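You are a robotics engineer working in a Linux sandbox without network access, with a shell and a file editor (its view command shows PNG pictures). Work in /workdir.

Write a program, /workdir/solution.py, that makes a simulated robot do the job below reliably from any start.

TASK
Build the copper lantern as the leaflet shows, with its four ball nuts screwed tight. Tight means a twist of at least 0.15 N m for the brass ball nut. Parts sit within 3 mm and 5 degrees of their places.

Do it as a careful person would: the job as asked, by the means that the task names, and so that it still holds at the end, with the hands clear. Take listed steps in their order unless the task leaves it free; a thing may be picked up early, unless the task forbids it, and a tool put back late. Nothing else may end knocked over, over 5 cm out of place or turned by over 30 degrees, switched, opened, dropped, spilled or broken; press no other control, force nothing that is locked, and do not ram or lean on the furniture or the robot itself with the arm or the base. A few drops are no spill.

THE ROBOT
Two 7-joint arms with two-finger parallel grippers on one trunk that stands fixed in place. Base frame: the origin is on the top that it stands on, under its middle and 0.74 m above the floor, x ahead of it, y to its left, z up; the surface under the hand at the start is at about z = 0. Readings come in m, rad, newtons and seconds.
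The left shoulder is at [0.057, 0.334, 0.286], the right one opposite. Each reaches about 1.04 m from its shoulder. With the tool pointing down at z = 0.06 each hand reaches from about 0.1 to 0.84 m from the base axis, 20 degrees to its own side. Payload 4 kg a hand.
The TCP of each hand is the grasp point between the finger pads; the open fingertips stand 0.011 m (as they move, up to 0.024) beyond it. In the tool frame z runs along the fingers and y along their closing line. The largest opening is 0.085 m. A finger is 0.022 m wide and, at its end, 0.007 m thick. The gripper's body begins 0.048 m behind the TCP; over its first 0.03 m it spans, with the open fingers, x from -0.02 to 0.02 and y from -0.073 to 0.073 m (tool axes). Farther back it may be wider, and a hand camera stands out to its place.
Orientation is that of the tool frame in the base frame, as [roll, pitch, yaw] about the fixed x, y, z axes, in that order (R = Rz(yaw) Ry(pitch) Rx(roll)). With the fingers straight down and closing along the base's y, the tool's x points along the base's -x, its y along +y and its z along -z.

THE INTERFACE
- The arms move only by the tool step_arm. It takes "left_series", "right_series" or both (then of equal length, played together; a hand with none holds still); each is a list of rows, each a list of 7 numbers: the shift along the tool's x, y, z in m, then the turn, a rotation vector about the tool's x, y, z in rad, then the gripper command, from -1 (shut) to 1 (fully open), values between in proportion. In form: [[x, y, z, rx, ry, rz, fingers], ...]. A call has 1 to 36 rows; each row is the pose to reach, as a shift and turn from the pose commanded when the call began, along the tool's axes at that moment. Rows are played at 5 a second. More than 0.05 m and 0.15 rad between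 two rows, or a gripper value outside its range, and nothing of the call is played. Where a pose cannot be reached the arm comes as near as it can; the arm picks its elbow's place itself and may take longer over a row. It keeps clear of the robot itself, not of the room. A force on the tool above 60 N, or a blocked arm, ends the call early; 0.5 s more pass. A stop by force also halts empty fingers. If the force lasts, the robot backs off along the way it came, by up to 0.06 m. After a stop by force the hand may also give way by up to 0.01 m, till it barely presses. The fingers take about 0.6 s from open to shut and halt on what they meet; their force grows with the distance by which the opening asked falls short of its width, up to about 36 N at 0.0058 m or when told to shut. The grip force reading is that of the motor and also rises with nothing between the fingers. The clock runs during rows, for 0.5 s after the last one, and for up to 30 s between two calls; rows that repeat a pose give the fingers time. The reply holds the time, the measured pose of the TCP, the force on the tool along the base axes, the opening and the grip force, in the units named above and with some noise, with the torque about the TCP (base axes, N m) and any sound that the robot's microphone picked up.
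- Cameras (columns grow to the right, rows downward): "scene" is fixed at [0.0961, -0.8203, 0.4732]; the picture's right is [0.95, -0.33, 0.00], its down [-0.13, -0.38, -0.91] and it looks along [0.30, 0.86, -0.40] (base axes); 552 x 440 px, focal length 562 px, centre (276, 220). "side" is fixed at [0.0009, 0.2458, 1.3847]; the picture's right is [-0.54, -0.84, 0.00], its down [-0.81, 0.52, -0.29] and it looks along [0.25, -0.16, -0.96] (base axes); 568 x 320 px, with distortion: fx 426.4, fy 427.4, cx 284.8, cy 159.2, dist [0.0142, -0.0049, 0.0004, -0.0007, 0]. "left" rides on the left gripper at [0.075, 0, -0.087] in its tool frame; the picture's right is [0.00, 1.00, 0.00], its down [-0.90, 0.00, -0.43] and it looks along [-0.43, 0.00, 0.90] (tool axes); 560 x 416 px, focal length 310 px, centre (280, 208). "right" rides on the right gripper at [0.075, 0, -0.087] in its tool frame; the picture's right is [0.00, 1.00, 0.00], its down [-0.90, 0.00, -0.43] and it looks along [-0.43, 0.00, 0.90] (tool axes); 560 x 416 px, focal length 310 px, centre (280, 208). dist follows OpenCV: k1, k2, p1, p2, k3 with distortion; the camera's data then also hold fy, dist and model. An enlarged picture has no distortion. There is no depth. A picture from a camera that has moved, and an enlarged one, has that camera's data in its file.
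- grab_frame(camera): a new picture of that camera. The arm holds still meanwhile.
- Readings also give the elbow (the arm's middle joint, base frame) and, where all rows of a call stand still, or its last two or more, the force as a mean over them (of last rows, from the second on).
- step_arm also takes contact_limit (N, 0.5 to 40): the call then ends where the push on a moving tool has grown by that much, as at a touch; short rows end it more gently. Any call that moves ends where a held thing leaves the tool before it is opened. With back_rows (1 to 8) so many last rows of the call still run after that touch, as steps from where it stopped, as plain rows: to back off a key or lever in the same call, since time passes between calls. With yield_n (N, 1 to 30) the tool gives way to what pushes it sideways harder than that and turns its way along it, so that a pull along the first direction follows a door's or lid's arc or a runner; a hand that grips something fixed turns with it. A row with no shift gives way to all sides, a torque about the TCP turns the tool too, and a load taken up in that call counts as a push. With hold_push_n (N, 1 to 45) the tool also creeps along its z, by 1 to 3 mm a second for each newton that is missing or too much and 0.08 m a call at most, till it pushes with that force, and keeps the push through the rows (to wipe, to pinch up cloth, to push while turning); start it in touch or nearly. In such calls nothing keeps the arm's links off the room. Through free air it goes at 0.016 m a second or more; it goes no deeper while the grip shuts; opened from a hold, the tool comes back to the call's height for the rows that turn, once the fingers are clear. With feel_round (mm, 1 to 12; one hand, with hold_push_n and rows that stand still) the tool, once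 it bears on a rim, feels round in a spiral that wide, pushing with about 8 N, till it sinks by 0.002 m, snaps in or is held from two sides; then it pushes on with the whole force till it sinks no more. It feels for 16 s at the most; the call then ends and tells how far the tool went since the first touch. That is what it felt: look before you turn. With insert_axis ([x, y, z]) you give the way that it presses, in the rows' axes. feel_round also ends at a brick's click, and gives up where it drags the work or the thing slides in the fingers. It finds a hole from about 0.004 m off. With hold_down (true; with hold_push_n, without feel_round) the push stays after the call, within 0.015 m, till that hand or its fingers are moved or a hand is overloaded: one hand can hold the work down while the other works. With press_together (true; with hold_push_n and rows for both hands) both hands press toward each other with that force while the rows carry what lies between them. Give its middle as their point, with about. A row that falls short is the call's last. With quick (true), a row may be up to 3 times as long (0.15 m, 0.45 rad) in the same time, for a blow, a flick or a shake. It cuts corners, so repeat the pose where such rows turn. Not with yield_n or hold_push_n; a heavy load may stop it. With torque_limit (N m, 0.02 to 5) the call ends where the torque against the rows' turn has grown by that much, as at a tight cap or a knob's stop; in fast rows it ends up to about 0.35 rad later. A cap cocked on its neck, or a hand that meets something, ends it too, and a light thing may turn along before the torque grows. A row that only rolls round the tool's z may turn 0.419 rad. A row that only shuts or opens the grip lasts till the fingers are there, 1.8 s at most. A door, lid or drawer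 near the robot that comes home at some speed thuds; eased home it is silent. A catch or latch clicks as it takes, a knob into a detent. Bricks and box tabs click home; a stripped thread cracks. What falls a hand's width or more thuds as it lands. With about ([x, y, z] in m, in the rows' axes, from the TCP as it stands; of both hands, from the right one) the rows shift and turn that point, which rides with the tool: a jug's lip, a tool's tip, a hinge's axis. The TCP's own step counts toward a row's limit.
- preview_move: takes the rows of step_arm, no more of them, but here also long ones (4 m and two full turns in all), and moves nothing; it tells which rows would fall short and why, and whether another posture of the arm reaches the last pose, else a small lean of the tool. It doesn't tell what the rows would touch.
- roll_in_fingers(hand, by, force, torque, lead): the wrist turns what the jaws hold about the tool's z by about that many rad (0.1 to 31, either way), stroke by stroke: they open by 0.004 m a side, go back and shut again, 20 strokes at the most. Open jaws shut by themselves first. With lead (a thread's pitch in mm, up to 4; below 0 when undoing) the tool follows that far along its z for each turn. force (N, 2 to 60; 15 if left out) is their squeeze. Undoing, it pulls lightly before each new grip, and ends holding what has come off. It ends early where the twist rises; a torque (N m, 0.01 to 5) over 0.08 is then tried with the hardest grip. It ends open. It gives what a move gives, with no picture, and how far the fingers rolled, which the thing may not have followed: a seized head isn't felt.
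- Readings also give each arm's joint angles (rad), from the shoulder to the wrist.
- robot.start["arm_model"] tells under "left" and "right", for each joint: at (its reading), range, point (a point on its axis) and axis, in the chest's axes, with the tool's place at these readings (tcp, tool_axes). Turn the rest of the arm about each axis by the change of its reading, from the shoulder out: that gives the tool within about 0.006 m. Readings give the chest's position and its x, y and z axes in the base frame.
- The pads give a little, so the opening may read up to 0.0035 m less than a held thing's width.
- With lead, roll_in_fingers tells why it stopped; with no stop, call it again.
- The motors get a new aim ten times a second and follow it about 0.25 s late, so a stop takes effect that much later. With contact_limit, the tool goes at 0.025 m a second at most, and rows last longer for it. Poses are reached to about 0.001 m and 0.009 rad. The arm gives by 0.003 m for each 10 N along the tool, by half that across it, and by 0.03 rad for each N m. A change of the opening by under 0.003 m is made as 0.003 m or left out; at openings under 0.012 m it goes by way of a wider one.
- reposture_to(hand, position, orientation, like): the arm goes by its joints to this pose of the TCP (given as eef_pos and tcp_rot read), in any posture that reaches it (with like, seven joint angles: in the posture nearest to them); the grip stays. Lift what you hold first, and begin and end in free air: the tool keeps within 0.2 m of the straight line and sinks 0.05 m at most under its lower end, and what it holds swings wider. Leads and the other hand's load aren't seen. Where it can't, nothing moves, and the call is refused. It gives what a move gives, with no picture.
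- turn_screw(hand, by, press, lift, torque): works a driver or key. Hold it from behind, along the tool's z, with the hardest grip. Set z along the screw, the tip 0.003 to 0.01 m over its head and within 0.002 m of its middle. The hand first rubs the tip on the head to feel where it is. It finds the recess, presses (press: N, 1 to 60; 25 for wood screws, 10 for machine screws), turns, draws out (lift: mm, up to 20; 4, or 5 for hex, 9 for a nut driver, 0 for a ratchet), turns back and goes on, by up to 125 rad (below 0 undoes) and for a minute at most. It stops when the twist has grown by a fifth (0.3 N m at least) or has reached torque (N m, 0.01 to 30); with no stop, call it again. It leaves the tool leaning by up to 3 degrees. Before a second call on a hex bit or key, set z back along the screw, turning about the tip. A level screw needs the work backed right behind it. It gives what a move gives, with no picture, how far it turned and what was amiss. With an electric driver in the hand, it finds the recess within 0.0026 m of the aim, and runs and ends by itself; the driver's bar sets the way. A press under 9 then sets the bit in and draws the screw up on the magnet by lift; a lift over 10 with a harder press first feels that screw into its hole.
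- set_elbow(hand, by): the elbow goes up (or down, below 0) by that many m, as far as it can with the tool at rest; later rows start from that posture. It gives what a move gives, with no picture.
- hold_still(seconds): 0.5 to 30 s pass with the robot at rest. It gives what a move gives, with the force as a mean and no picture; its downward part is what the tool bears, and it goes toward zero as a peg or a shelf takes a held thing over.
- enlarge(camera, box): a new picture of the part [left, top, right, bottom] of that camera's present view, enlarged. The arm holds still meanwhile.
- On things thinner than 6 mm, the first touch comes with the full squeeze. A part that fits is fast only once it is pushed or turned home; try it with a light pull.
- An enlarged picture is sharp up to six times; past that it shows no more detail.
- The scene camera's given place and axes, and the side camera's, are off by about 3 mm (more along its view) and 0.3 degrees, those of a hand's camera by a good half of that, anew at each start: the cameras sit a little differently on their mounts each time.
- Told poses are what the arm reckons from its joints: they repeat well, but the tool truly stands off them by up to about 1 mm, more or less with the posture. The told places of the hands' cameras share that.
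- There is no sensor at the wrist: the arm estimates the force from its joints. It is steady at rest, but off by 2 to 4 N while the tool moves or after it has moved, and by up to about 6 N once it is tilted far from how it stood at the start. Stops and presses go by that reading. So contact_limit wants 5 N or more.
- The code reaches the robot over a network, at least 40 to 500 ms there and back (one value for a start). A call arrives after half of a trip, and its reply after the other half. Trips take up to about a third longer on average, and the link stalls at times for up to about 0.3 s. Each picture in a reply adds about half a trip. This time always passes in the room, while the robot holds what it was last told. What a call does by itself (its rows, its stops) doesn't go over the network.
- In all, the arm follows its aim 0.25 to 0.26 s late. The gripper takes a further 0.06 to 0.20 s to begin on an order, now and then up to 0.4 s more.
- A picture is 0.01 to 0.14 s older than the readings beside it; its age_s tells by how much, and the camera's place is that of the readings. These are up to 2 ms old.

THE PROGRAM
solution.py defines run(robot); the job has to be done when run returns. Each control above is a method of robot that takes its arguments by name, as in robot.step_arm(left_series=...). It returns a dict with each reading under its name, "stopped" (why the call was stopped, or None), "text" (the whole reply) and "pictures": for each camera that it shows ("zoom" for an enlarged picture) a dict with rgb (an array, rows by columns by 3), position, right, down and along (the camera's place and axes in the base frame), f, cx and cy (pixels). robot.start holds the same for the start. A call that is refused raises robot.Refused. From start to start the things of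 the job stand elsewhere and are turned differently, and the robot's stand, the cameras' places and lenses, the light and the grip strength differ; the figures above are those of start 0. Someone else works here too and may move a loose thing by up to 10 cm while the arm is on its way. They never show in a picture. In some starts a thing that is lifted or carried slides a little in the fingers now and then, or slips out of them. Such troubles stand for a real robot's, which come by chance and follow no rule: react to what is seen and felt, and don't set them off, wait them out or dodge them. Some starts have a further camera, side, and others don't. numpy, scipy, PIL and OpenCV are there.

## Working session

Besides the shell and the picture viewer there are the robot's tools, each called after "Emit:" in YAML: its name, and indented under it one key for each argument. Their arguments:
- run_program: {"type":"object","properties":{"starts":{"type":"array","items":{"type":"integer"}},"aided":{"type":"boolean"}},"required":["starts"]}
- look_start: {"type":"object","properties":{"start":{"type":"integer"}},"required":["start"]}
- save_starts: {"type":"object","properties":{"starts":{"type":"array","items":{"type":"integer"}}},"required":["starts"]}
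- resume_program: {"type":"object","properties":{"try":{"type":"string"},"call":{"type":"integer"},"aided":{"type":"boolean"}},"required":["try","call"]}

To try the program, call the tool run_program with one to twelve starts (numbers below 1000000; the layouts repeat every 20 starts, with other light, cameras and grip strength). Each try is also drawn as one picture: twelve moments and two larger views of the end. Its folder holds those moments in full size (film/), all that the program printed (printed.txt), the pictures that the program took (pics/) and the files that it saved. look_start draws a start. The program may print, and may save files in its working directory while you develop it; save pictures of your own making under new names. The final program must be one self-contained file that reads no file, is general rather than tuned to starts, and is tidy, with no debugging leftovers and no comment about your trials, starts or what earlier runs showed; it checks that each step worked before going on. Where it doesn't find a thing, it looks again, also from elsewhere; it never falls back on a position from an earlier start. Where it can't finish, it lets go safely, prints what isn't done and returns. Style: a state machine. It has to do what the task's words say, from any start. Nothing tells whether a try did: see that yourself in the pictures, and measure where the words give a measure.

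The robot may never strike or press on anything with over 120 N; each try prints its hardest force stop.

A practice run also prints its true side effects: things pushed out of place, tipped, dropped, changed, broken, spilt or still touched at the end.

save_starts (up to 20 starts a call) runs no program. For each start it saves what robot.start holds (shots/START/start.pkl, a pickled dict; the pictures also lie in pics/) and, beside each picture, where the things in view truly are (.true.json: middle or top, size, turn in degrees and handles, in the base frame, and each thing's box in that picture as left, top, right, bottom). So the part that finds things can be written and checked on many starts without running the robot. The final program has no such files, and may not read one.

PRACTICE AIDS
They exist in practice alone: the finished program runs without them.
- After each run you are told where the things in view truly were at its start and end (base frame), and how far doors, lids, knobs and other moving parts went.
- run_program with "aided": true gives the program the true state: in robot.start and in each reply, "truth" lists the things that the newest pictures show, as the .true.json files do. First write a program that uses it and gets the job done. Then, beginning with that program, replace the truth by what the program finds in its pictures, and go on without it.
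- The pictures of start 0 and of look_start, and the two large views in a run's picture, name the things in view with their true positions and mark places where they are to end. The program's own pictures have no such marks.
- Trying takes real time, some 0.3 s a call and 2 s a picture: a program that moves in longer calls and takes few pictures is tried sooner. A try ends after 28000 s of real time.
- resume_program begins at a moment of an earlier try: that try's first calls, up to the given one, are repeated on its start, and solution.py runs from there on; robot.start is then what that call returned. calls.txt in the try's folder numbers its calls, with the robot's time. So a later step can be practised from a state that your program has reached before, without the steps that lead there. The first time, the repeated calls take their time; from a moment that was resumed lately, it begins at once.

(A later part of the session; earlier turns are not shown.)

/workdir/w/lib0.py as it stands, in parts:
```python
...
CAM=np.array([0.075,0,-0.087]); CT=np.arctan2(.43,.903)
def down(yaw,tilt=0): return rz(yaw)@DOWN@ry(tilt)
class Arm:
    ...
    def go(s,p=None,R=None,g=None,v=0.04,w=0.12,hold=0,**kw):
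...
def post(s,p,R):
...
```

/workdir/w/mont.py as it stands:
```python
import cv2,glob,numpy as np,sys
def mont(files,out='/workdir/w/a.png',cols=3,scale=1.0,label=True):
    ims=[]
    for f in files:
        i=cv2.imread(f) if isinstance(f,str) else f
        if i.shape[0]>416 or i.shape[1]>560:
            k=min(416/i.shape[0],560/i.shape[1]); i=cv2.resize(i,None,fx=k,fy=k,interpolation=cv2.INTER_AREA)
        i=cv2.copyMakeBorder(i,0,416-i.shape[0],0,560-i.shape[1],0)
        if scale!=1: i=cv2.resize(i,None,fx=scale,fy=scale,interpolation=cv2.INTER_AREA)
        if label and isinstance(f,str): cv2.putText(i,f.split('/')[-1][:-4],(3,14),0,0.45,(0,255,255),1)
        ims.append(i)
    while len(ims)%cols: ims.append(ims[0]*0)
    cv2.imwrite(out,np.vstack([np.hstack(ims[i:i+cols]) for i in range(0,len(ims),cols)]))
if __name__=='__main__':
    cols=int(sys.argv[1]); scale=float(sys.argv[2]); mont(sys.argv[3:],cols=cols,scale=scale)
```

Emit:
run_program:
  starts: [0]

```text
start 0: the program ran to its end; ended at 36 s after 24 calls; force stops 0; side effects: none; picture: runs/004_start0/film.png
truly, at the start (base frame, m): lantern base middle [0.329, 0.056, 0.073], turned 99.0 degrees; copper candle holder middle [0.145, -0.097, 0.018], turned -161.0 degrees; white tea light middle [0.454, -0.17, 0.01], turned -106.0 degrees; copper post middle [0.315, 0.357, 0.06], turned -74.0 degrees; amber pane middle [0.323, -0.072, 0.061], turned 5.0 degrees; copper post middle [0.329, 0.307, 0.06], turned -74.0 degrees; amber pane middle [0.327, -0.12, 0.061], turned 5.0 degrees; copper post middle [0.344, 0.257, 0.06], turned -74.0 degrees; amber pane middle [0.331, -0.167, 0.061], turned 5.0 degrees; copper post middle [0.359, 0.207, 0.06], turned -74.0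 degrees; amber pane middle [0.335, -0.215, 0.061], turned 5.0 degrees; walnut top frame middle [0.483, 0.249, 0.017], turned -92.0 degrees; copper pyramid roof middle [0.362, -0.366, 0.037], turned -163.0 degrees; brass ball nut middle [0.173, 0.088, 0.012], turned 20.0 degrees; brass ball nut middle [0.369, 0.425, 0.012], turned -49.0 degrees; brass ball nut middle [0.152, 0.288, 0.012], turned -127.0 degrees
truly, at the end (base frame, m): lantern base middle [0.329, 0.056, 0.073], turned 99.0 degrees; copper candle holder middle [0.145, -0.097, 0.018], turned -161.0 degrees; white tea light middle [0.454, -0.17, 0.01], turned -106.0 degrees; copper post middle [0.315, 0.357, 0.06], turned -74.0 degrees; amber pane middle [0.323, -0.072, 0.061], turned 5.0 degrees; copper post middle [0.329, 0.307, 0.06], turned -74.0 degrees; amber pane middle [0.327, -0.12, 0.061], turned 5.0 degrees; copper post middle [0.344, 0.257, 0.06], turned -74.0 degrees; amber pane middle [0.331, -0.167, 0.061], turned 5.0 degrees; copper post middle [0.359, 0.207, 0.06], turned -74.0 degrees; amber pane middle [0.335, -0.215, 0.061], turned 5.0 degrees; walnut top frame middle [0.483, 0.249, 0.017], turned -92.0 degrees; copper pyramid roof middle [0.362, -0.366, 0.037], turned -163.0 degrees; brass ball nut middle [0.173, 0.088, 0.012], turned 20.0 degrees; brass ball nut middle [0.369, 0.425, 0.012], turned -49.0 degrees; brass ball nut middle [0.152, 0.288, 0.012], turned -127.0 degrees
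   1.32 0.   1.46 2.58] q [0.538, 0.37, -0.033, 1.316, 0.012, 1.456, 2.571] None t 1.4 clock 5.0 ['stopped', 'text', 'clock', 'pictures']
left go [0.35 0.1  0.3 ] err [-0.6 -0.2 -0.1] [ 0.0042 -0.002  -0.001 ] q [0.494, 0.175, -0.213, 1.695, 0.042, 1.276, 2.428] F [-3.2, 2.1, 0.6] w 0.0851 None [] t 2.6 clock 6.8
left go [0.15 0.05 0.3 ] err [-0.1  0.3  0.1] [ 0.0012 -0.002  -0.001 ] q [0.777, 0.0, -0.476, 1.883, 0.002, 1.257, 1.89] F [-3.2, 2.6, 2.0] w 0.0851 None [] t 2.0 clock 8.7
left go [0.5  0.15 0.3 ] err [-0.3 -0.1  0. ] [-0.0017  0.003  -0.0034] q [0.382, 0.41, -0.005, 1.36, -0.002, 1.374, 1.759] F [-2.3, 0.4, -0.8] w 0.0851 None [] t 3.2 clock 12.1
left go [0.35 0.4  0.3 ] err [0.1 0.  0.2] [-0.0025 -0.0006  0.0006] q [0.099, -0.012, 0.34, 1.895, 0.002, 1.257, 0.881] F [-0.9, 0.6, 0.0] w 0.0851 None [] t 4.4 clock 16.0
left go [0.35 0.15 0.3 ] err [-0.1 -0.7  0.4] [0.0016 0.004  0.0004] q [0.473, 0.105, -0.091, 1.772, 0.01, 1.269, 2.576] F [-1.5, 3.5, 0.2] w 0.0851 None [] t 4.6 clock 20.8
refused it found no way there; nothing moved [ 0.95  1.15  0.    1.61  0.79  2.31 -2.84]
left go [0.35 0.15 0.3 ] err [-0.2 -0.3  0.4] [0.0004 0.003  0.0036] q [0.471, 0.105, -0.089, 1.773, 0.009, 1.267, 2.574] F [-1.4, 3.4, 0.3] w 0.0851 None [] t 1.4 clock 22.4
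left go [0.35 0.15 0.3 ] err [ 0.1 -0.4 -0.2] [ 0.003   0.0016 -0.0032] q [0.55, 0.103, -0.005, 1.777, 0.003, 1.265, 1.019] F [-3.1, 0.8, 0.5] w 0.0851 None [] t 4.0 clock 26.7
left go [0.35 0.15 0.3 ] err [ 0.1 -0.5 -0.2] [ 0.003   0.0016 -0.0032] q [0.55, 0.103, -0.005, 1.777, 0.003, 1.265, 1.019] F [-3.1, 0.7, 0.5] w 0.0301 None [] t 1.9 clock 28.9
left go [0.35 0.15 0.3 ] err [ 0.1 -0.5 -0.2] [ 0.003   0.0016 -0.0032] q [0.55, 0.103, -0.005, 1.777, 0.003, 1.265, 1.019] F [-3.1, 0.6, 0.5] w 0.0 None [] t 2.1 clock 31.1
left go [0.35 0.15 0.3 ] err [ 0.4 -0.  -0.1] [-0.0004 -0.002  -0.002 ] q [0.623, 0.098, 0.079, 1.782, -0.007, 1.262, -0.539] F [-2.3, 0.2, -0.4] w 0.0 None [] t 4.7 clock 35.5
{'stopped': None, 'text': 'left hand would fall short: row 2, 3 (row 2: the arm would meet the other arm; short by 0.425 m and 0.0 rad; another posture of the arm reaches the last pose)', 'left hand would fall short': 'row 2, 3 (row 2: the arm would meet the other arm; short by 0.425 m and 0.0 rad; another posture of the arm reaches the last pose)', 'pictures': {}}
{'stopped': None, 'text': 'every row is in reach', 'every row is in reach': '', 'pictures': {}}
dict_keys(['stopped', 'text', 'taken', 'pictures'])
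```

```bash
cd /workdir; d=$(ls -d runs/* | tail -1); cat $d/printed.txt | cut -c1-900; python3 w/mont.py 3 1 $(ls $d/pics/*.png | tail -n +5)
```

```text
left post [0.4683 0.2757 0.3077] err [ 0.1  0.  -0.1] [ 0.    -0.    -0.002] want [ 0.13  0.26  0.    1.56 -0.    1.33  3.01] q [0.127, 0.257, -0.002, 1.557, 0.0, 1.328, 3.014] None t 3.7 clock 3.6 ['stopped', 'text', 'clock', 'pictures']
right post [ 0.4523 -0.0826  0.3326] err [0.  0.1 0. ] [0. 0. 0.] want [0.56 0.37 0.   1.32 0.   1.46 2.58] q [0.538, 0.37, -0.033, 1.316, 0.012, 1.456, 2.571] None t 1.4 clock 5.0 ['stopped', 'text', 'clock', 'pictures']
left go [0.35 0.1  0.3 ] err [-0.6 -0.2 -0.1] [ 0.0042 -0.002  -0.001 ] q [0.494, 0.175, -0.213, 1.695, 0.042, 1.276, 2.428] F [-3.2, 2.1, 0.6] w 0.0851 None [] t 2.6 clock 6.8
left go [0.15 0.05 0.3 ] err [-0.1  0.3  0.1] [ 0.0012 -0.002  -0.001 ] q [0.777, 0.0, -0.476, 1.883, 0.002, 1.257, 1.89] F [-3.2, 2.6, 2.0] w 0.0851 None [] t 2.0 clock 8.7
left go [0.5  0.15 0.3 ] err [-0.3 -0.1  0. ] [-0.0017  0.003  -0.0034] q [0.382, 0.41, -0.005, 1.36, -0.002, 1.374, 1.759] F [-2.3, 0.4, -0.8] w 0.0851 None [] t 3.2 clock 12.1
left go [0.35 0.4  0.3 ] err [0.1 0.  0.2] [-0.0025 -0.0006  0.0006] q [0.099, -0.012, 0.34, 1.895, 0.002, 1.257, 0.881] F [-0.9, 0.6, 0.0] w 0.0851 None [] t 4.4 clock 16.0
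left go [0.35 0.15 0.3 ] err [-0.1 -0.7  0.4] [0.0016 0.004  0.0004] q [0.473, 0.105, -0.091, 1.772, 0.01, 1.269, 2.576] F [-1.5, 3.5, 0.2] w 0.0851 None [] t 4.6 clock 20.8
refused it found no way there; nothing moved [ 0.95  1.15  0.    1.61  0.79  2.31 -2.84]
left go [0.35 0.15 0.3 ] err [-0.2 -0.3  0.4] [0.0004 0.003  0.0036] q [0.471, 0.105, -0.089, 1.773, 0.009, 1.267, 2.574] F [-1.4, 3.4, 0.3] w 0.0851 None [] t 1.4 clock 22.4
left go [0.35 0.15 0.3 ] err [ 0.1 -0.4 -0.2] [ 0.003   0.0016 -0.0032] q [0.55, 0.103, -0.005, 1.777, 0.003, 1.265, 1.019] F [-3.1, 0.8, 0.5] w 0.0851 None [] t 4.0 clock 26.7
left go [0.35 0.15 0.3 ] err [ 0.1 -0.5 -0.2] [ 0.003   0.0016 -0.0032] q [0.55, 0.103, -0.005, 1.777, 0.003, 1.265, 1.019] F [-3.1, 0.7, 0.5] w 0.0301 None [] t 1.9 clock 28.9
left go [0.35 0.15 0.3 ] err [ 0.1 -0.5 -0.2] [ 0.003   0.0016 -0.0032] q [0.55, 0.103, -0.005, 1.777, 0.003, 1.265, 1.019] F [-3.1, 0.6, 0.5] w 0.0 None [] t 2.1 clock 31.1
left go [0.35 0.15 0.3 ] err [ 0.4 -0.  -0.1] [-0.0004 -0.002  -0.002 ] q [0.623, 0.098, 0.079, 1.782, -0.007, 1.262, -0.539] F [-2.3, 0.2, -0.4] w 0.0 None [] t 4.7 clock 35.5
{'stopped': None, 'text': 'left hand would fall short: row 2, 3 (row 2: the arm would meet the other arm; short by 0.425 m and 0.0 rad; another posture of the arm reaches the last pose)', 'left hand would fall short': 'row 2, 3 (row 2: the arm would meet the other arm; short by 0.425 m and 0.0 rad; another posture of the arm reaches the last pose)', 'pictures': {}}
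{'stopped': None, 'text': 'every row is in reach', 'every row is in reach': '', 'pictures': {}}
dict_keys(['stopped', 'text', 'taken', 'pictures'])
```

View /workdir/w/a.png

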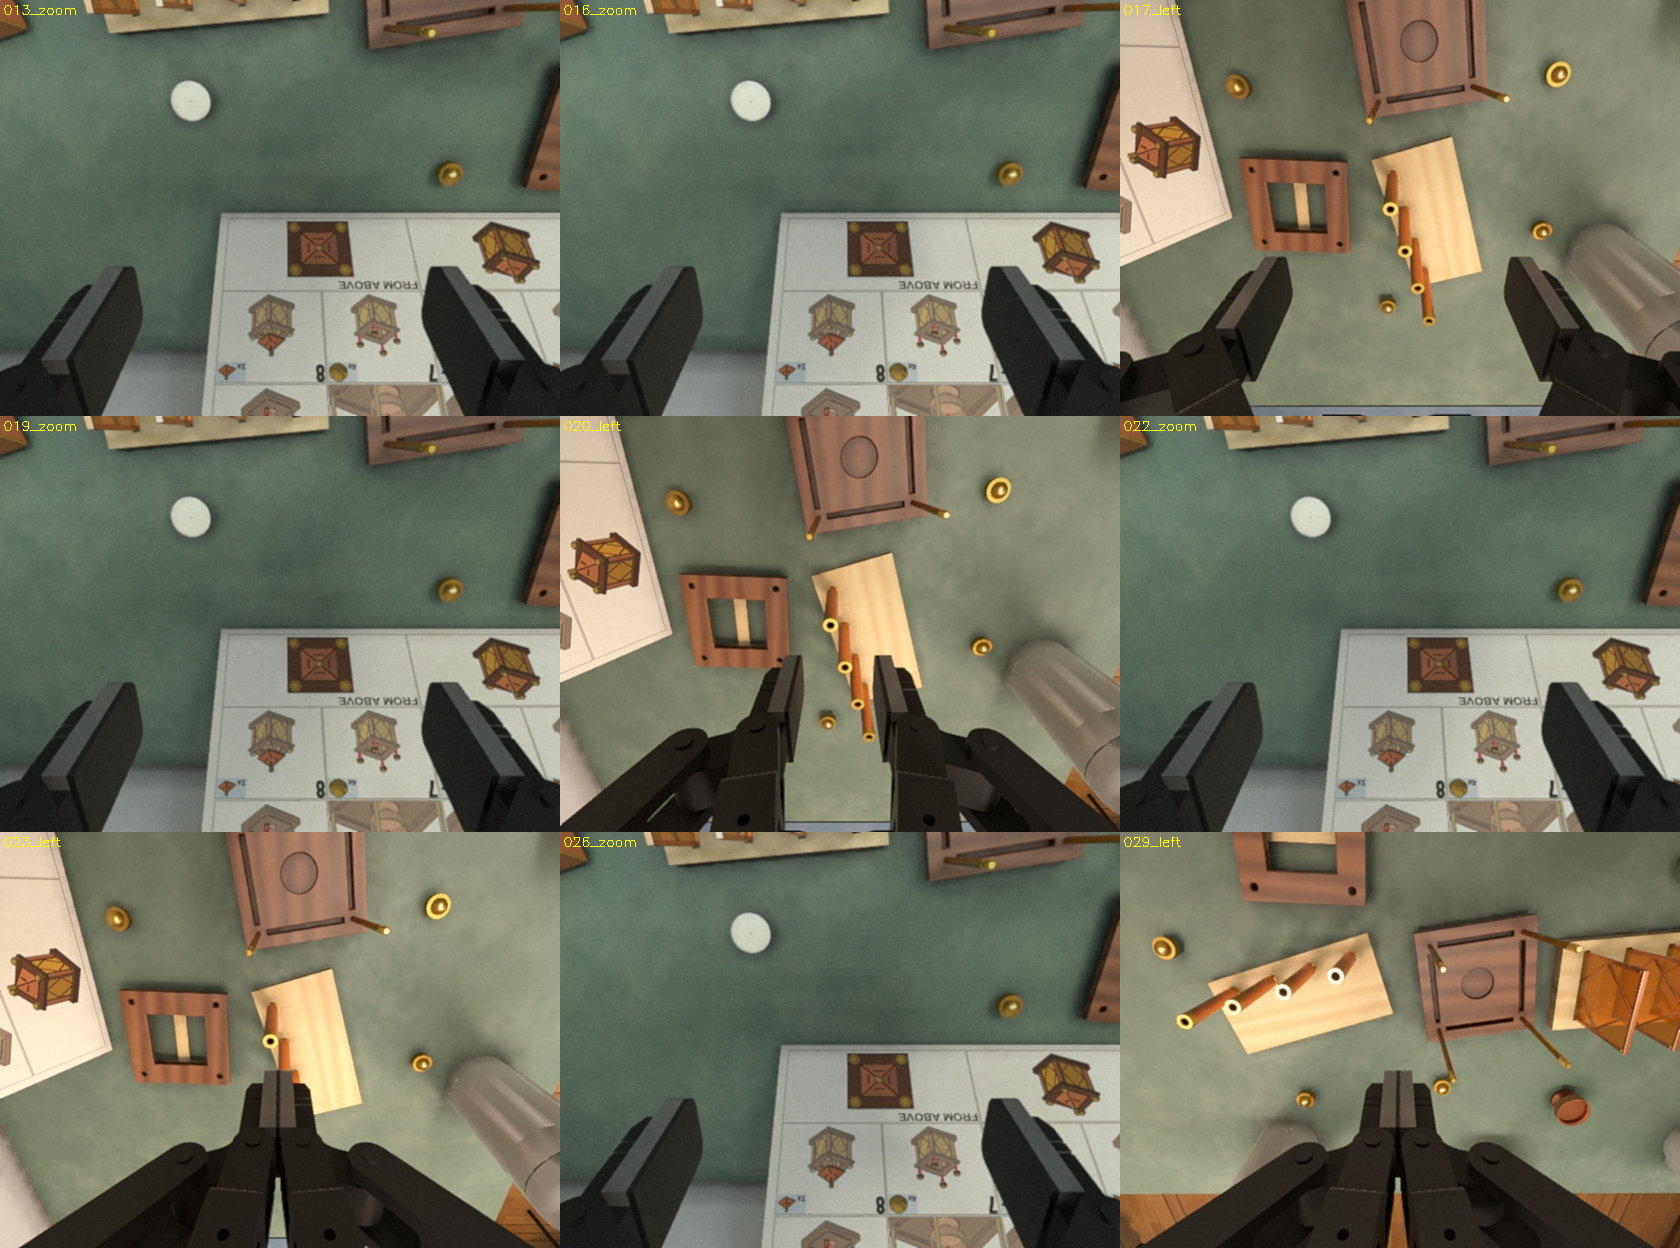

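```bash
cd /workdir; sed -i 's/^            print(s.name,.go.*/            if r["stopped"] or np.linalg.norm(s.mp-s.p)>0.002: print("SHORT",s.name,s.p,s.mp,r["stopped"])/; s/^    print(s.name,.post.*//' w/lib0.py
cat w/lib0.py > solution.py; cat >> solution.py <<'E'
def proj(p,P):
    d=np.array(P)-p['position']; z=d@p['along']; return np.array([p['cx']+p['f']*(d@p['right'])/z,p['cy']+p['f']*(d@p['down'])/z])
def run(robot):
    L=Arm(robot,'left'); Rr=Arm(robot,'right'); out={}
    L.post([0.35,0.5,0.35],down(1.0)); Rr.post([0.33,-0.15,0.22],down(1.25))
    sc=robot.start['pictures']['scene']
    for k,(yaw,g) in enumerate([(1.25,1),(1.25,-0.3),(1.25,-1),(1.25+np.pi/2,-1)]):
        Rr.go(None,down(yaw),g=g,hold=4)
        c=proj(sc,Rr.p+[0,0,0.09])
        out['grip%d'%k]=(robot.enlarge(camera='scene',box=[c[0]-115,max(0,c[1]-92),c[0]+115,max(0,c[1]-92)+184])['pictures']['zoom'],Rr.mp,Rr.mR)
    Rr.go([0.33,-0.15,0.28],g=1)
    def shot(A,name,pt,z,yaw,size,back=0.0):
        R=down(yaw); c=np.array(pt)+R[:,0]*back
        tcp=np.array([c[0],c[1],z])
        A.go(tcp,R,hold=1)
        cam=dict(position=A.mp+A.mR@CAM,right=A.mR[:,1],down=A.mR@[-.903,0,-.43],along=A.mR@[-.43,0,.903],f=310,cx=280,cy=208)
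        u=proj(cam,pt); h=310*size/np.linalg.norm(cam['position']-pt); h=min(max(h,35),208)
        u[0]=np.clip(u[0],h*560/416,560-h*560/416); u[1]=np.clip(u[1],h,416-h)
        out[name]=(robot.enlarge(camera=A.name,box=[u[0]-h*560/416,u[1]-h,u[0]+h*560/416,u[1]+h])['pictures']['zoom'],A.mp,A.mR)
    for k,yaw in enumerate([1.4,2.6,3.8,5.0,6.2]): shot(Rr,'base%d'%k,[0.329,0.056,0.06],0.22,yaw,0.12)
    shot(Rr,'base5',[0.329,0.056,0.06],0.20,6.2,0.12,0.06)
    shot(Rr,'base6',[0.329,0.056,0.06],0.30,6.2,0.12,-0.05)
    shot(Rr,'tip',[0.329+.052*(np.cos(.157)+np.sin(.157)),0.056+.052*(np.sin(.157)-np.cos(.157)),0.135],0.19,6.2,0.01,0.03)
    for k,(yaw,b) in enumerate([(5.0,-0.06),(3.2,0.08)]): shot(Rr,'pane%d'%k,[0.329,-0.145,0.06],0.22,yaw,0.12,b)
    for k,(yaw,b) in enumerate([(3.2,-0.06),(3.2,0.08)]): shot(Rr,'tea%d'%k,[0.454,-0.17,0.01],0.17,yaw,0.03,b)
    for k,(yaw,b) in enumerate([(3.2,-0.06),(3.2,0.13)]): shot(Rr,'roof%d'%k,[0.362,-0.366,0.03],0.15,yaw,0.06,b)
    Rr.go([0.33,-0.15,0.25])
    for k,(yaw,b) in enumerate([(4.2,-0.01),(4.4,0.13)]): shot(Rr,'holder%d'%k,[0.145,-0.097,0.02],0.17,yaw,0.035,b)
    Rr.go([0.33,-0.4,0.3])
    for k,(yaw,b) in enumerate([(1.5,-0.06),(3.0,0.08)]): shot(L,'post%d'%k,[0.337,0.282,0.06],0.2,yaw,0.11,b)
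    for k,(yaw,b) in enumerate([(1.5,-0.06),(1.5,0.08)]): shot(L,'frame%d'%k,[0.483,0.249,0.02],0.2,yaw,0.1,b)
    for k,(yaw,b) in enumerate([(3.2,-0.06),(3.2,0.13)]): shot(L,'nut%d'%k,[0.369,0.425,0.012],0.16,yaw,0.01,b)
    pickle.dump(out,open('meas.pkl','wb'))
E
```

```text
(no output)
```

Emit:
run_program:
  starts: [0]

```text
start 0: the program ran to its end; ended at 92 s after 57 calls; force stops 0; side effects: none; picture: runs/005_start0/film.png
truly, at the start (base frame, m): lantern base middle [0.329, 0.056, 0.073], turned 99.0 degrees; copper candle holder middle [0.145, -0.097, 0.018], turned -161.0 degrees; white tea light middle [0.454, -0.17, 0.01], turned -106.0 degrees; copper post middle [0.315, 0.357, 0.06], turned -74.0 degrees; amber pane middle [0.323, -0.072, 0.061], turned 5.0 degrees; copper post middle [0.329, 0.307, 0.06], turned -74.0 degrees; amber pane middle [0.327, -0.12, 0.061], turned 5.0 degrees; copper post middle [0.344, 0.257, 0.06], turned -74.0 degrees; amber pane middle [0.331, -0.167, 0.061], turned 5.0 degrees; copper post middle [0.359, 0.207, 0.06], turned -74.0 degrees; amber pane middle [0.335, -0.215, 0.061], turned 5.0 degrees; walnut top frame middle [0.483, 0.249, 0.017], turned -92.0 degrees; copper pyramid roof middle [0.362, -0.366, 0.037], turned -163.0 degrees; brass ball nut middle [0.173, 0.088, 0.012], turned 20.0 degrees; brass ball nut middle [0.369, 0.425, 0.012], turned -49.0 degrees; brass ball nut middle [0.152, 0.288, 0.012], turned -127.0 degrees
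truly, at the end (base frame, m): lantern base middle [0.329, 0.056, 0.073], turned 99.0 degrees; copper candle holder middle [0.145, -0.097, 0.018], turned -161.0 degrees; white tea light middle [0.454, -0.17, 0.01], turned -106.0 degrees; copper post middle [0.315, 0.357, 0.06], turned -74.0 degrees; amber pane middle [0.323, -0.072, 0.061], turned 5.0 degrees; copper post middle [0.329, 0.307, 0.06], turned -74.0 degrees; amber pane middle [0.327, -0.12, 0.061], turned 5.0 degrees; copper post middle [0.344, 0.257, 0.06], turned -74.0 degrees; amber pane middle [0.331, -0.167, 0.061], turned 5.0 degrees; copper post middle [0.359, 0.207, 0.06], turned -74.0 degrees; amber pane middle [0.335, -0.215, 0.061], turned 5.0 degrees; walnut top frame middle [0.483, 0.249, 0.017], turned -92.0 degrees; copper pyramid roof middle [0.362, -0.366, 0.037], turned -163.0 degrees; brass ball nut middle [0.173, 0.088, 0.012], turned 20.0 degrees; brass ball nut middle [0.369, 0.425, 0.012], turned -49.0 degrees; brass ball nut middle [0.152, 0.288, 0.012], turned -127.0 degrees
```

```bash
cd /workdir; d=$(ls -d runs/* | tail -1); ls $d; python3 - <<E
import pickle,sys,cv2,numpy as np
sys.path.insert(0,'w'); from mont import mont
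o=pickle.load(open('$d/meas.pkl','rb'))
ims=[]
for k in ['grip0','grip1','grip2','grip3','tip','tea1','roof1','holder0','holder1','post1','frame1','nut1']:
    ims.append(o[k][0]['rgb'][...,::-1].copy())
mont(ims)
E
```

```text
calls.txt
film
film.png
meas.pkl
pics
printed.txt
solution.py
```

View /workdir/w/a.png

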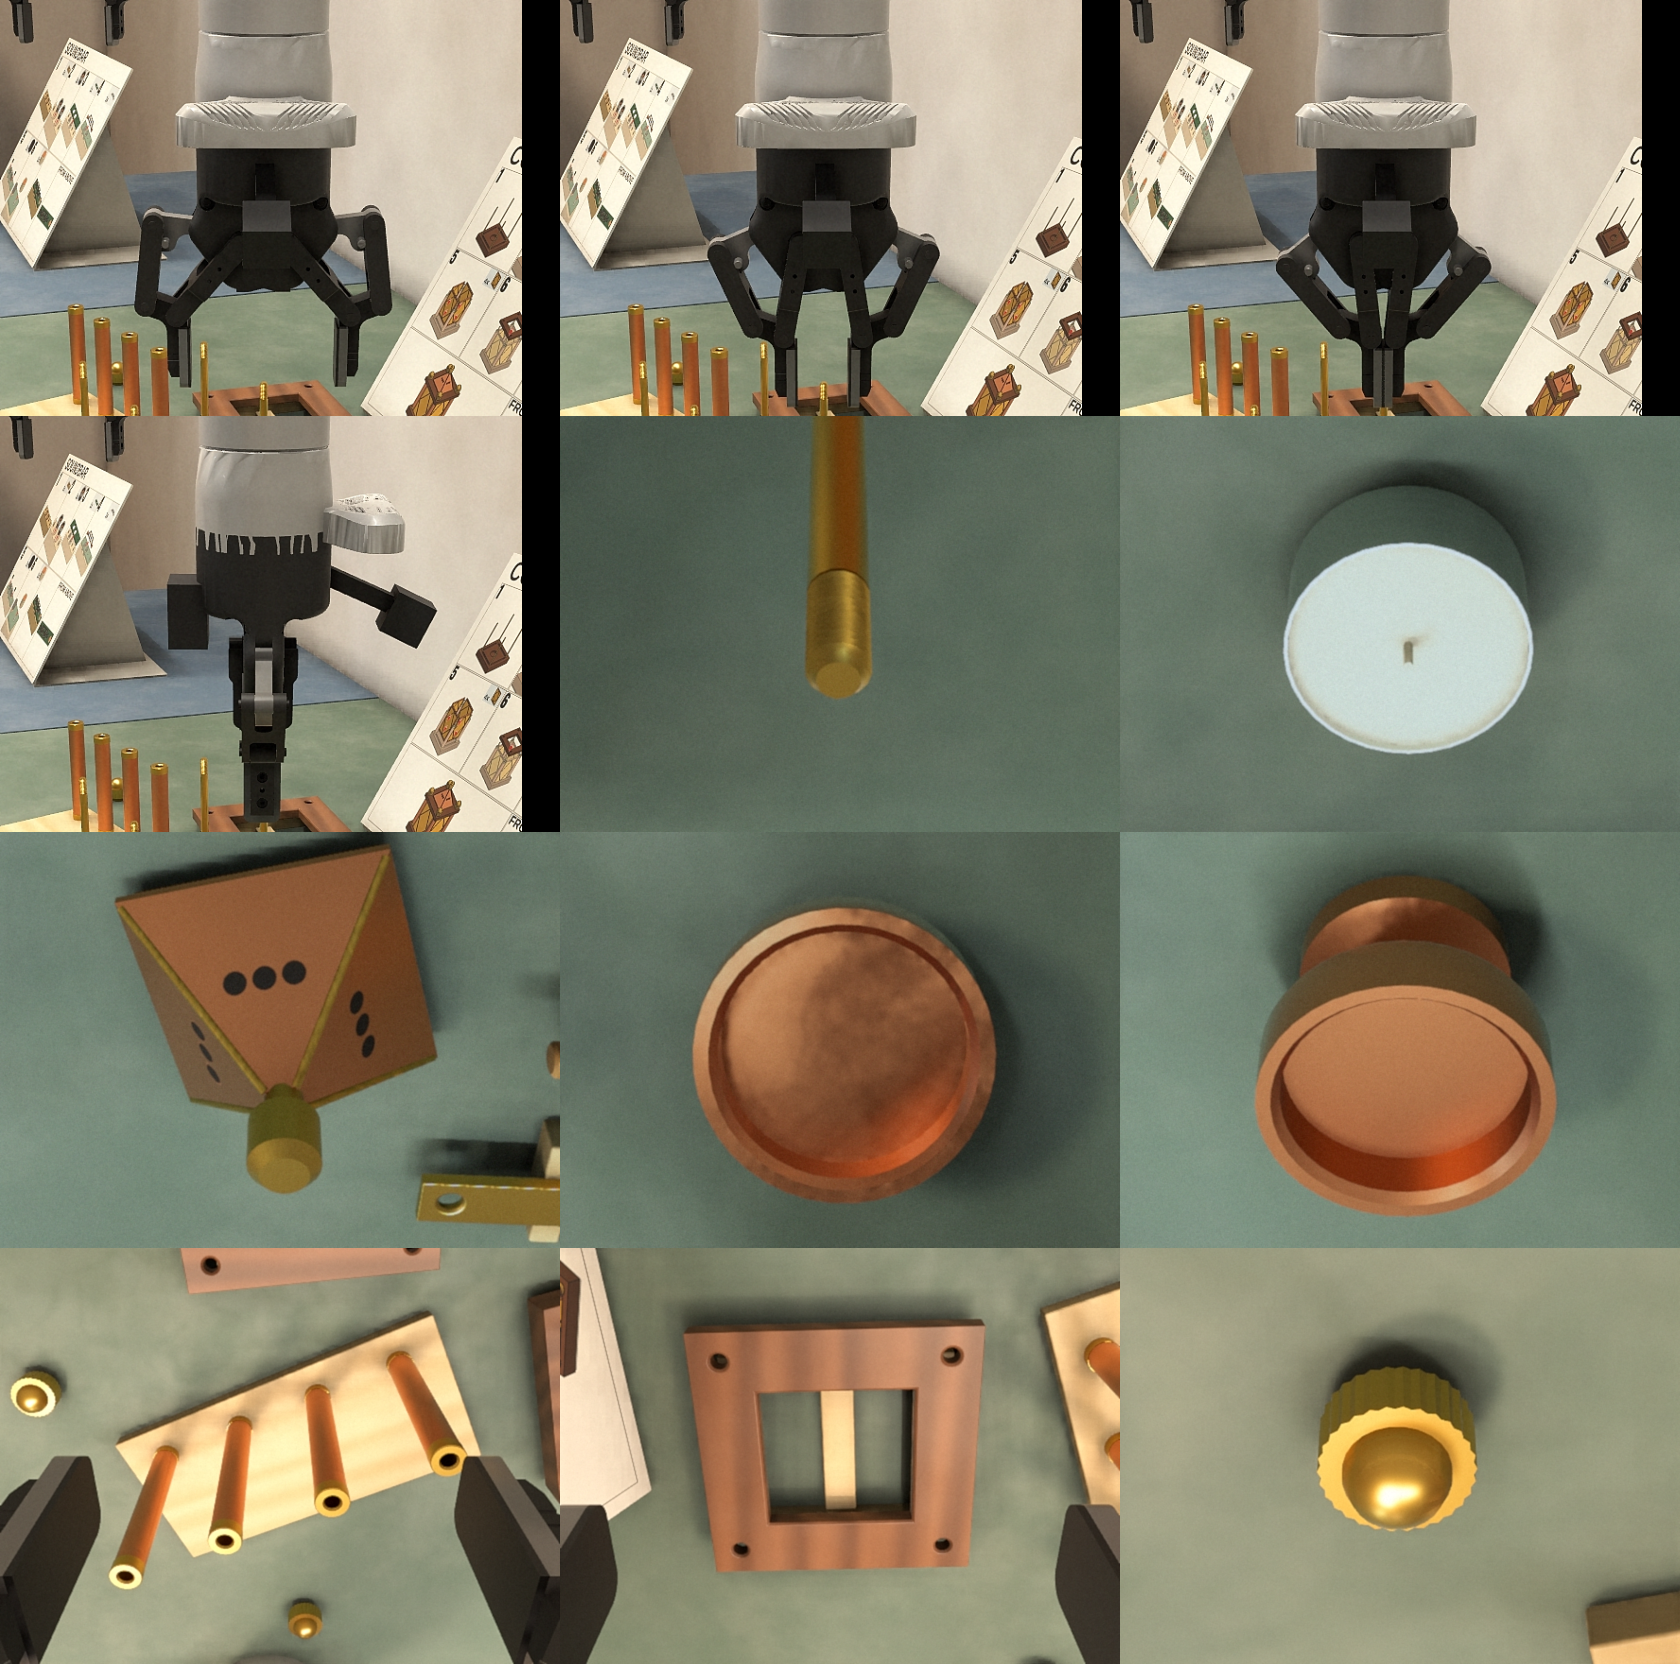

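```bash
cd /workdir; mkdir -p src; cat > src/a_geometry.py <<'E'
"""Builds the copper lantern with two arms, guided by the hand cameras."""
import enum
import itertools

import cv2
import numpy as np
from scipy import ndimage
from scipy.optimize import least_squares
from scipy.spatial.transform import Rotation

MM = 0.001
UP = np.array([0.0, 0.0, 1.0])
QUARTERS = [k * np.pi / 2 for k in range(4)]


class Trouble(Exception):
    """A step did not work out; the state machine decides how to go on."""


# ---------------------------------------------------------------- poses (4 x 4)

def pose(position=(0, 0, 0), turn=(0, 0, 0)):
    T = np.eye(4)
    T[:3, :3] = Rotation.from_rotvec(np.array(turn, float)).as_matrix()
    T[:3, 3] = position
    return T


def upright(x=0.0, y=0.0, z=0.0, yaw=0.0):
    return pose((x, y, z), (0, 0, yaw))


def inv(T):
    out = np.eye(4)
    out[:3, :3] = T[:3, :3].T
    out[:3, 3] = -T[:3, :3].T @ T[:3, 3]
    return out


def apply(T, points):
    return np.asarray(points, float) @ T[:3, :3].T + T[:3, 3]


def shifted(T, by):
    out = T.copy()
    out[:3, 3] += by
    return out


def raised(T, by):
    return shifted(T, UP * by)


def turn_of(T):
    return Rotation.from_matrix(T[:3, :3]).as_rotvec()


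def yaw_of(T):
    return np.arctan2(T[1, 0] - T[0, 1], T[0, 0] + T[1, 1])


def tilt_of(T):
    return np.arccos(np.clip(T[2, 2], -1, 1))


def wrap(angle, period=2 * np.pi):
    return (angle + period / 2) % period - period / 2


def norm(v):
    return np.linalg.norm(v, axis=-1)


def unit(v):
    return v / np.maximum(norm(v), 1e-12)[..., None]


def apart(A, B):
    """Level distance between two poses."""
    return norm(A[:2, 3] - B[:2, 3])

E
cat > w/measure.py <<'E'
import sys,pickle; sys.path.insert(0,'/workdir/src'); sys.path.insert(0,'/workdir/w')
from a_geometry import *
from mont import mont
O=pickle.load(open('/workdir/runs/005_start0/meas.pkl','rb'))
def camT(p):
    T=np.eye(4); R=np.array([p['right'],p['down'],p['along']]).T; u,_,v=np.linalg.svd(R); T[:3,:3]=u@v; T[:3,3]=p['position']; return T
def seg(a,b,n=14):
    a=np.array(a,float);b=np.array(b,float);s=np.linspace(.08,.92,n)[:,None]; return a+(b-a)*s, np.tile(unit(b-a),(n,1))
def circ(c,r,n=48,a0=0,a1=2*np.pi):
    a=np.linspace(a0,a1,n,endpoint=False); return np.array(c)+r*np.c_[np.cos(a),np.sin(a),0*a], np.c_[-np.sin(a),np.cos(a),0*a]
def rect(cx,cy,hx,hy,z,n=14):
    c=[(cx-hx,cy-hy,z),(cx+hx,cy-hy,z),(cx+hx,cy+hy,z),(cx-hx,cy+hy,z)]
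    return [seg(c[i],c[(i+1)%4],n) for i in range(4)]
def tube(x,y,r,z0,z1,eye,n=12):
    d=eye[:2]-[x,y]; D=norm(d); a=np.arctan2(d[1],d[0]); b=np.arccos(min(1,r/D))
    return [seg((x+r*np.cos(a+s*b),y+r*np.sin(a+s*b),z0),(x+r*np.cos(a+s*b),y+r*np.sin(a+s*b),z1),n) for s in (-1,1)]
def near(c,r,eye,half=1.2,n=20):
    a=np.arctan2(eye[1]-c[1],eye[0]-c[0]); return circ(c,r,n,a-half,a+half)
def prj(p,Q): return Q[:,:2]/Q[:,2:]*p['f']+[p['cx']-.5,p['cy']-.5]
def search(img,uv,nrm,rng):
    s=np.arange(-rng-1,rng+1.01,.5); tg=nrm[:,::-1]*[1,-1]; pr=0
    for t in (-1.5,0,1.5):
        g=(uv+tg*t)[:,None]+nrm[:,None]*s[None,:,None]
        pr=pr+cv2.remap(img,g[...,0].astype('f4'),g[...,1].astype('f4'),cv2.INTER_CUBIC,borderMode=cv2.BORDER_REPLICATE)/3
    m=norm(pr[:,2:]-pr[:,:-2]); s=s[1:-1]
    pk=(m[:,1:-1]>=m[:,2:])&(m[:,1:-1]>m[:,:-2]); sc=m[:,1:-1]*pk*np.exp(-.5*(s[1:-1]/(rng*.6))**2)
    i=sc.argmax(1)+1; k=np.arange(len(uv)); a,b,c=m[k,i-1],m[k,i],m[k,i+1]
    return s[i]+.25*(a-c)/np.minimum(a-2*b+c,-1e-6), b*(sc.max(1)>0)
def measure(names,build,P,free,eye=None,cal=False,ranges=(12,8,5,3,2,2),show=True):
    P=dict(P); eye=np.zeros(6) if eye is None else eye.copy(); nv=len(names)
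    x=np.r_[[P[k] for k in free],eye if cal else [],np.zeros(6*nv)]
    imgs=[cv2.GaussianBlur(O[n][0]['rgb'].astype('f4'),(0,0),.7) for n in names]
    def pts(x,i):
        Q=dict(P,**dict(zip(free,x))); e=x[len(free):len(free)+6] if cal else eye
        v=x[len(x)-6*nv:].reshape(nv,6)[i]
        p=O[names[i]][0]; C=camT(p)@pose(e[:3]*MM,e[3:]*MM)@pose(v[:3]*MM,v[3:]*MM); C[:3,3]*=1e3
        T=inv(C)@upright(Q['x'],Q['y'],Q['z'],np.radians(Q['yaw']))
        L=build(Q,inv(T)[:3,3]); X=np.vstack([l[0] for l in L]); D=np.vstack([l[1] for l in L])
        uv=prj(p,apply(T,X)); t=unit(prj(p,apply(T,X+D*.1))-uv); return uv,t[:,::-1]*[1,-1]
    for rng in ranges:
        M=[]
        for i in range(nv):
            uv,n=pts(x,i); d,m=search(imgs[i],uv,n,rng); ok=(m>3)&(uv>3).all(1)&(uv<[556,412]).all(1)
            M.append((uv+n*d[:,None],n,ok))
        def res(x):
            r=[((pts(x,i)[0]-M[i][0])*M[i][1]).sum(1)[M[i][2]] for i in range(nv)]
            r=np.concatenate(r); s=rng/6; r=np.sign(r)*s*np.sqrt(np.log1p((r/s)**2))
            return np.r_[r,x[len(x)-6*nv:]/np.tile([.3,.3,.3,.7,.7,.7],nv)*1.0,(x[:len(free)]-[P[k] for k in free])*.02]
        o=least_squares(res,x,max_nfev=8); x=o.x
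    print({k:round(float(v),2) for k,v in zip(free,x)},'rms',np.round(np.median(abs(o.fun)),3))
    if cal: eye=x[len(free):len(free)+6]; print('eye',np.round(eye,2)); print(np.round(x[len(x)-6*nv:].reshape(nv,6),2))
    out=[]
    for i in range(nv):
        im=O[names[i]][0]['rgb'][...,::-1].copy()
        for u in pts(x,i)[0]: cv2.circle(im,tuple(np.round(u*16).astype(int)),12,(255,255,0),-1,cv2.LINE_AA,4)
        out.append(im)
    return eye,out
if __name__=='__main__':
    def base(Q,eye):
        L=rect(0,0,68,68,Q['top'],20)+[circ((0,0,Q['top']),Q['rr'])]
        for s in (-1,1):
            L+=rect(0,s*Q['g'],Q['gl'],Q['gw'],Q['top'])[::2]+rect(s*Q['g'],0,Q['gw'],Q['gl'],Q['top'])[1::2]
            L+=rect(0,s*Q['g'],Q['gl'],Q['gw'],Q['top'],3)[1::2]+rect(s*Q['g'],0,Q['gw'],Q['gl'],Q['top'],3)[::2]
            for t in (-1,1): L+=tube(s*Q['a'],t*Q['a'],Q['r'],35,130,eye)+[circ((s*Q['a'],t*Q['a'],Q['tip']),Q['rt'],10)]
        return L
    P=dict(x=329,y=56,z=0,yaw=9,top=24,rr=19.5,g=52,gl=43.5,gw=3.6,a=52,r=3,tip=145,rt=2)
    eye,out=measure(['base%d'%k for k in range(7)],base,P,[k for k in P if k not in('z','tip')]+[],cal=True)
    np.save('/workdir/w/eyeR.npy',eye); mont(out[:1]+out[4:6])
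E
time python3 w/measure.py
```

```text
{'x': 328.41, 'y': 55.82, 'yaw': 8.48, 'top': 24.93, 'rr': 19.49, 'g': 51.99, 'gl': 43.07, 'gw': 3.48, 'a': 51.97, 'r': 2.78, 'rt': 1.99} rms 0.248
eye [-0.53  0.78  0.94  0.51 -0.64  1.47]
[[-0.07  0.03  0.1  -0.18 -0.21  0.17]
 [-0.09  0.02  0.07 -0.01 -0.68 -0.46]
 [ 0.24  0.02 -0.04  0.34  0.15 -0.2 ]
 [-0.13  0.   -0.03  0.06 -0.07 -0.2 ]
 [-0.06  0.14  0.03 -0.35  0.21  0.19]
 [ 0.05 -0.08  0.02  0.09  0.2   0.11]
 [ 0.06 -0.14 -0.15  0.05  0.41  0.4 ]]
real	0m19.898s
user	0m24.191s
sys	0m0.136s
```

View /workdir/w/a.png

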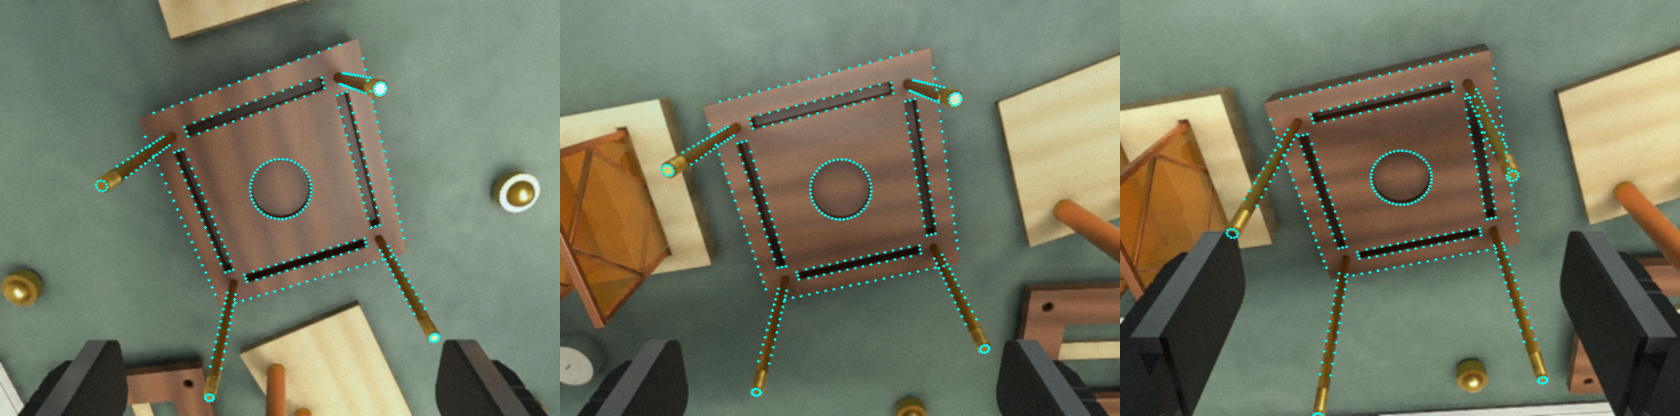

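```bash
cd /workdir; cat > w/m2.py <<'E'
from measure import *
eye=np.load('/workdir/w/eyeR.npy'); outs=[]
def holder(Q,e): return [circ((0,0,Q['h']),Q['ro']),circ((0,0,Q['h']),Q['ri']),near((0,0,Q['z1']),Q['rf'],e,.8),near((0,0,0),Q['rf'],e,.8),near((0,0,Q['z2']),Q['ro'],e,.8),near((0,0,Q['fl']),Q['rb'],-e,.8)]
P=dict(x=145,y=-97,z=0,yaw=0,h=36,ro=23.5,ri=21,z1=5,rf=18,z2=24,fl=27,rb=19.5)
_,o=measure(['holder0','holder1'],holder,P,[k for k in P if k not in('z','yaw')],eye); outs+=o[1:]
def tea(Q,e): return [circ((0,0,Q['h']),Q['ro']),near((0,0,0),Q['ro'],e,.8)]
P=dict(x=454,y=-170,z=0,yaw=0,h=15,ro=19)
_,o=measure(['tea0','tea1'],tea,P,[k for k in P if k not in('z','yaw')],eye); outs+=o[1:]
def roof(Q,e):
    L=rect(0,0,39,39,Q['h'])+[circ((0,0,Q['t']),Q['rt'],20)]+tube(0,0,Q['rk'],61,68,e,5)+[near((0,0,Q['kb']),Q['rk'],e,.8,8)]
    return L
P=dict(x=362,y=-366,z=0,yaw=17,h=8,t=73,rt=4,rk=8,kb=58)
_,o=measure(['roof0','roof1'],roof,P,[k for k in P if k not in('z',)],eye); outs+=o
def panes(Q,e):
    L=rect(Q['ox'],Q['oy'],Q['bx'],Q['by'],Q['bz'],10)
    for k in (-1.5,-.5,.5,1.5): L+=rect(0,k*Q['s'],Q['hx'],Q['hy'],Q['h'])[::2]+rect(0,k*Q['s'],Q['hx'],Q['hy'],Q['h'],3)[1::2]
    return L
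P=dict(x=329,y=-143.5,z=0,yaw=5,s=48,hx=42,hy=2.5,h=116,ox=0,oy=0,bx=50,by=90,bz=18)
_,o=measure(['pane0','pane1'],panes,P,[k for k in P if k not in('z',)],eye); outs+=o
def posts(Q,e):
    L=rect(Q['ox'],Q['oy'],Q['bx'],Q['by'],10,10)
    for k in (-1.5,-.5,.5,1.5): L+=[circ((0,k*Q['s'],Q['h']),Q['ro'],20),circ((0,k*Q['s'],Q['h']),Q['ri'],20)]+tube(0,k*Q['s'],Q['r'],20,100,e)
    return L
P=dict(x=337,y=282,z=0,yaw=16,s=52,h=110,ro=7.5,ri=4.2,r=7,ox=-32,oy=0,bx=46,by=90)
eL,o=measure(['post0','post1'],posts,P,[k for k in P if k not in('z',)],cal=True); outs+=o[1:]
def frame(Q,e):
    L=rect(0,0,66,66,22)+rect(0,0,Q['w'],Q['w'],22)
    for s in (-1,1):
        for t in (-1,1): L+=[circ((52*s,52*t,22),Q['r'],16)]
    return L
P=dict(x=483,y=249,z=0,yaw=-2,w=37,r=5)
_,o=measure(['frame0','frame1'],frame,P,[k for k in P if k not in('z',)],eL); outs+=o[1:]
def nut(Q,e): return [circ((0,0,Q['h']),Q['ro']),near((0,0,0),Q['ro'],e,.8),near((0,0,Q['h']),Q['rd'],e,1.2)]
P=dict(x=369,y=425,z=0,yaw=0,h=14,ro=12.7,rd=9)
_,o=measure(['nut0','nut1'],nut,P,[k for k in P if k not in('z','yaw')],eL); outs+=o[1:]
mont(outs)
E
cd w; time python3 m2.py
```

```text
{'x': 144.32, 'y': -97.77, 'h': 34.8, 'ro': 23.65, 'ri': 21.25, 'z1': 5.97, 'rf': 18.36, 'z2': 24.1, 'fl': 25.78, 'rb': 19.86} rms 0.171
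{'x': 452.49, 'y': -170.39, 'h': 14.2, 'ro': 19.43} rms 0.185
{'x': 362.52, 'y': -366.03, 'yaw': 16.72, 'h': 8.78, 't': 75.14, 'rt': 5.94, 'rk': 8.88, 'kb': 60.14} rms 0.2
{'x': 328.54, 'y': -143.44, 'yaw': 4.72, 's': 47.77, 'hx': 41.69, 'hy': 2.11, 'h': 115.33, 'ox': -0.13, 'oy': -0.58, 'bx': 55.14, 'by': 90.61, 'bz': 19.23} rms 0.165
{'x': 335.65, 'y': 278.16, 'yaw': 17.86, 's': 53.65, 'h': 95.56, 'ro': 7.65, 'ri': 4.17, 'r': 7.54, 'ox': -26.57, 'oy': -6.97, 'bx': 45.32, 'by': 83.25} rms 0.136
eye [  0.73  -9.16   4.99   1.55  10.58 -24.67]
[[-0.    0.04 -0.09 -0.08  0.01  0.1 ]
 [ 0.   -0.04  0.09  0.08 -0.01 -0.1 ]]
{'x': 481.15, 'y': 245.77, 'yaw': -1.41, 'w': 35.95, 'r': 3.36} rms 0.415
{'x': 370.82, 'y': 424.71, 'h': 14.75, 'ro': 11.03, 'rd': 8.11} rms 0.254
real	0m5.951s
user	0m7.449s
sys	0m0.107s
```

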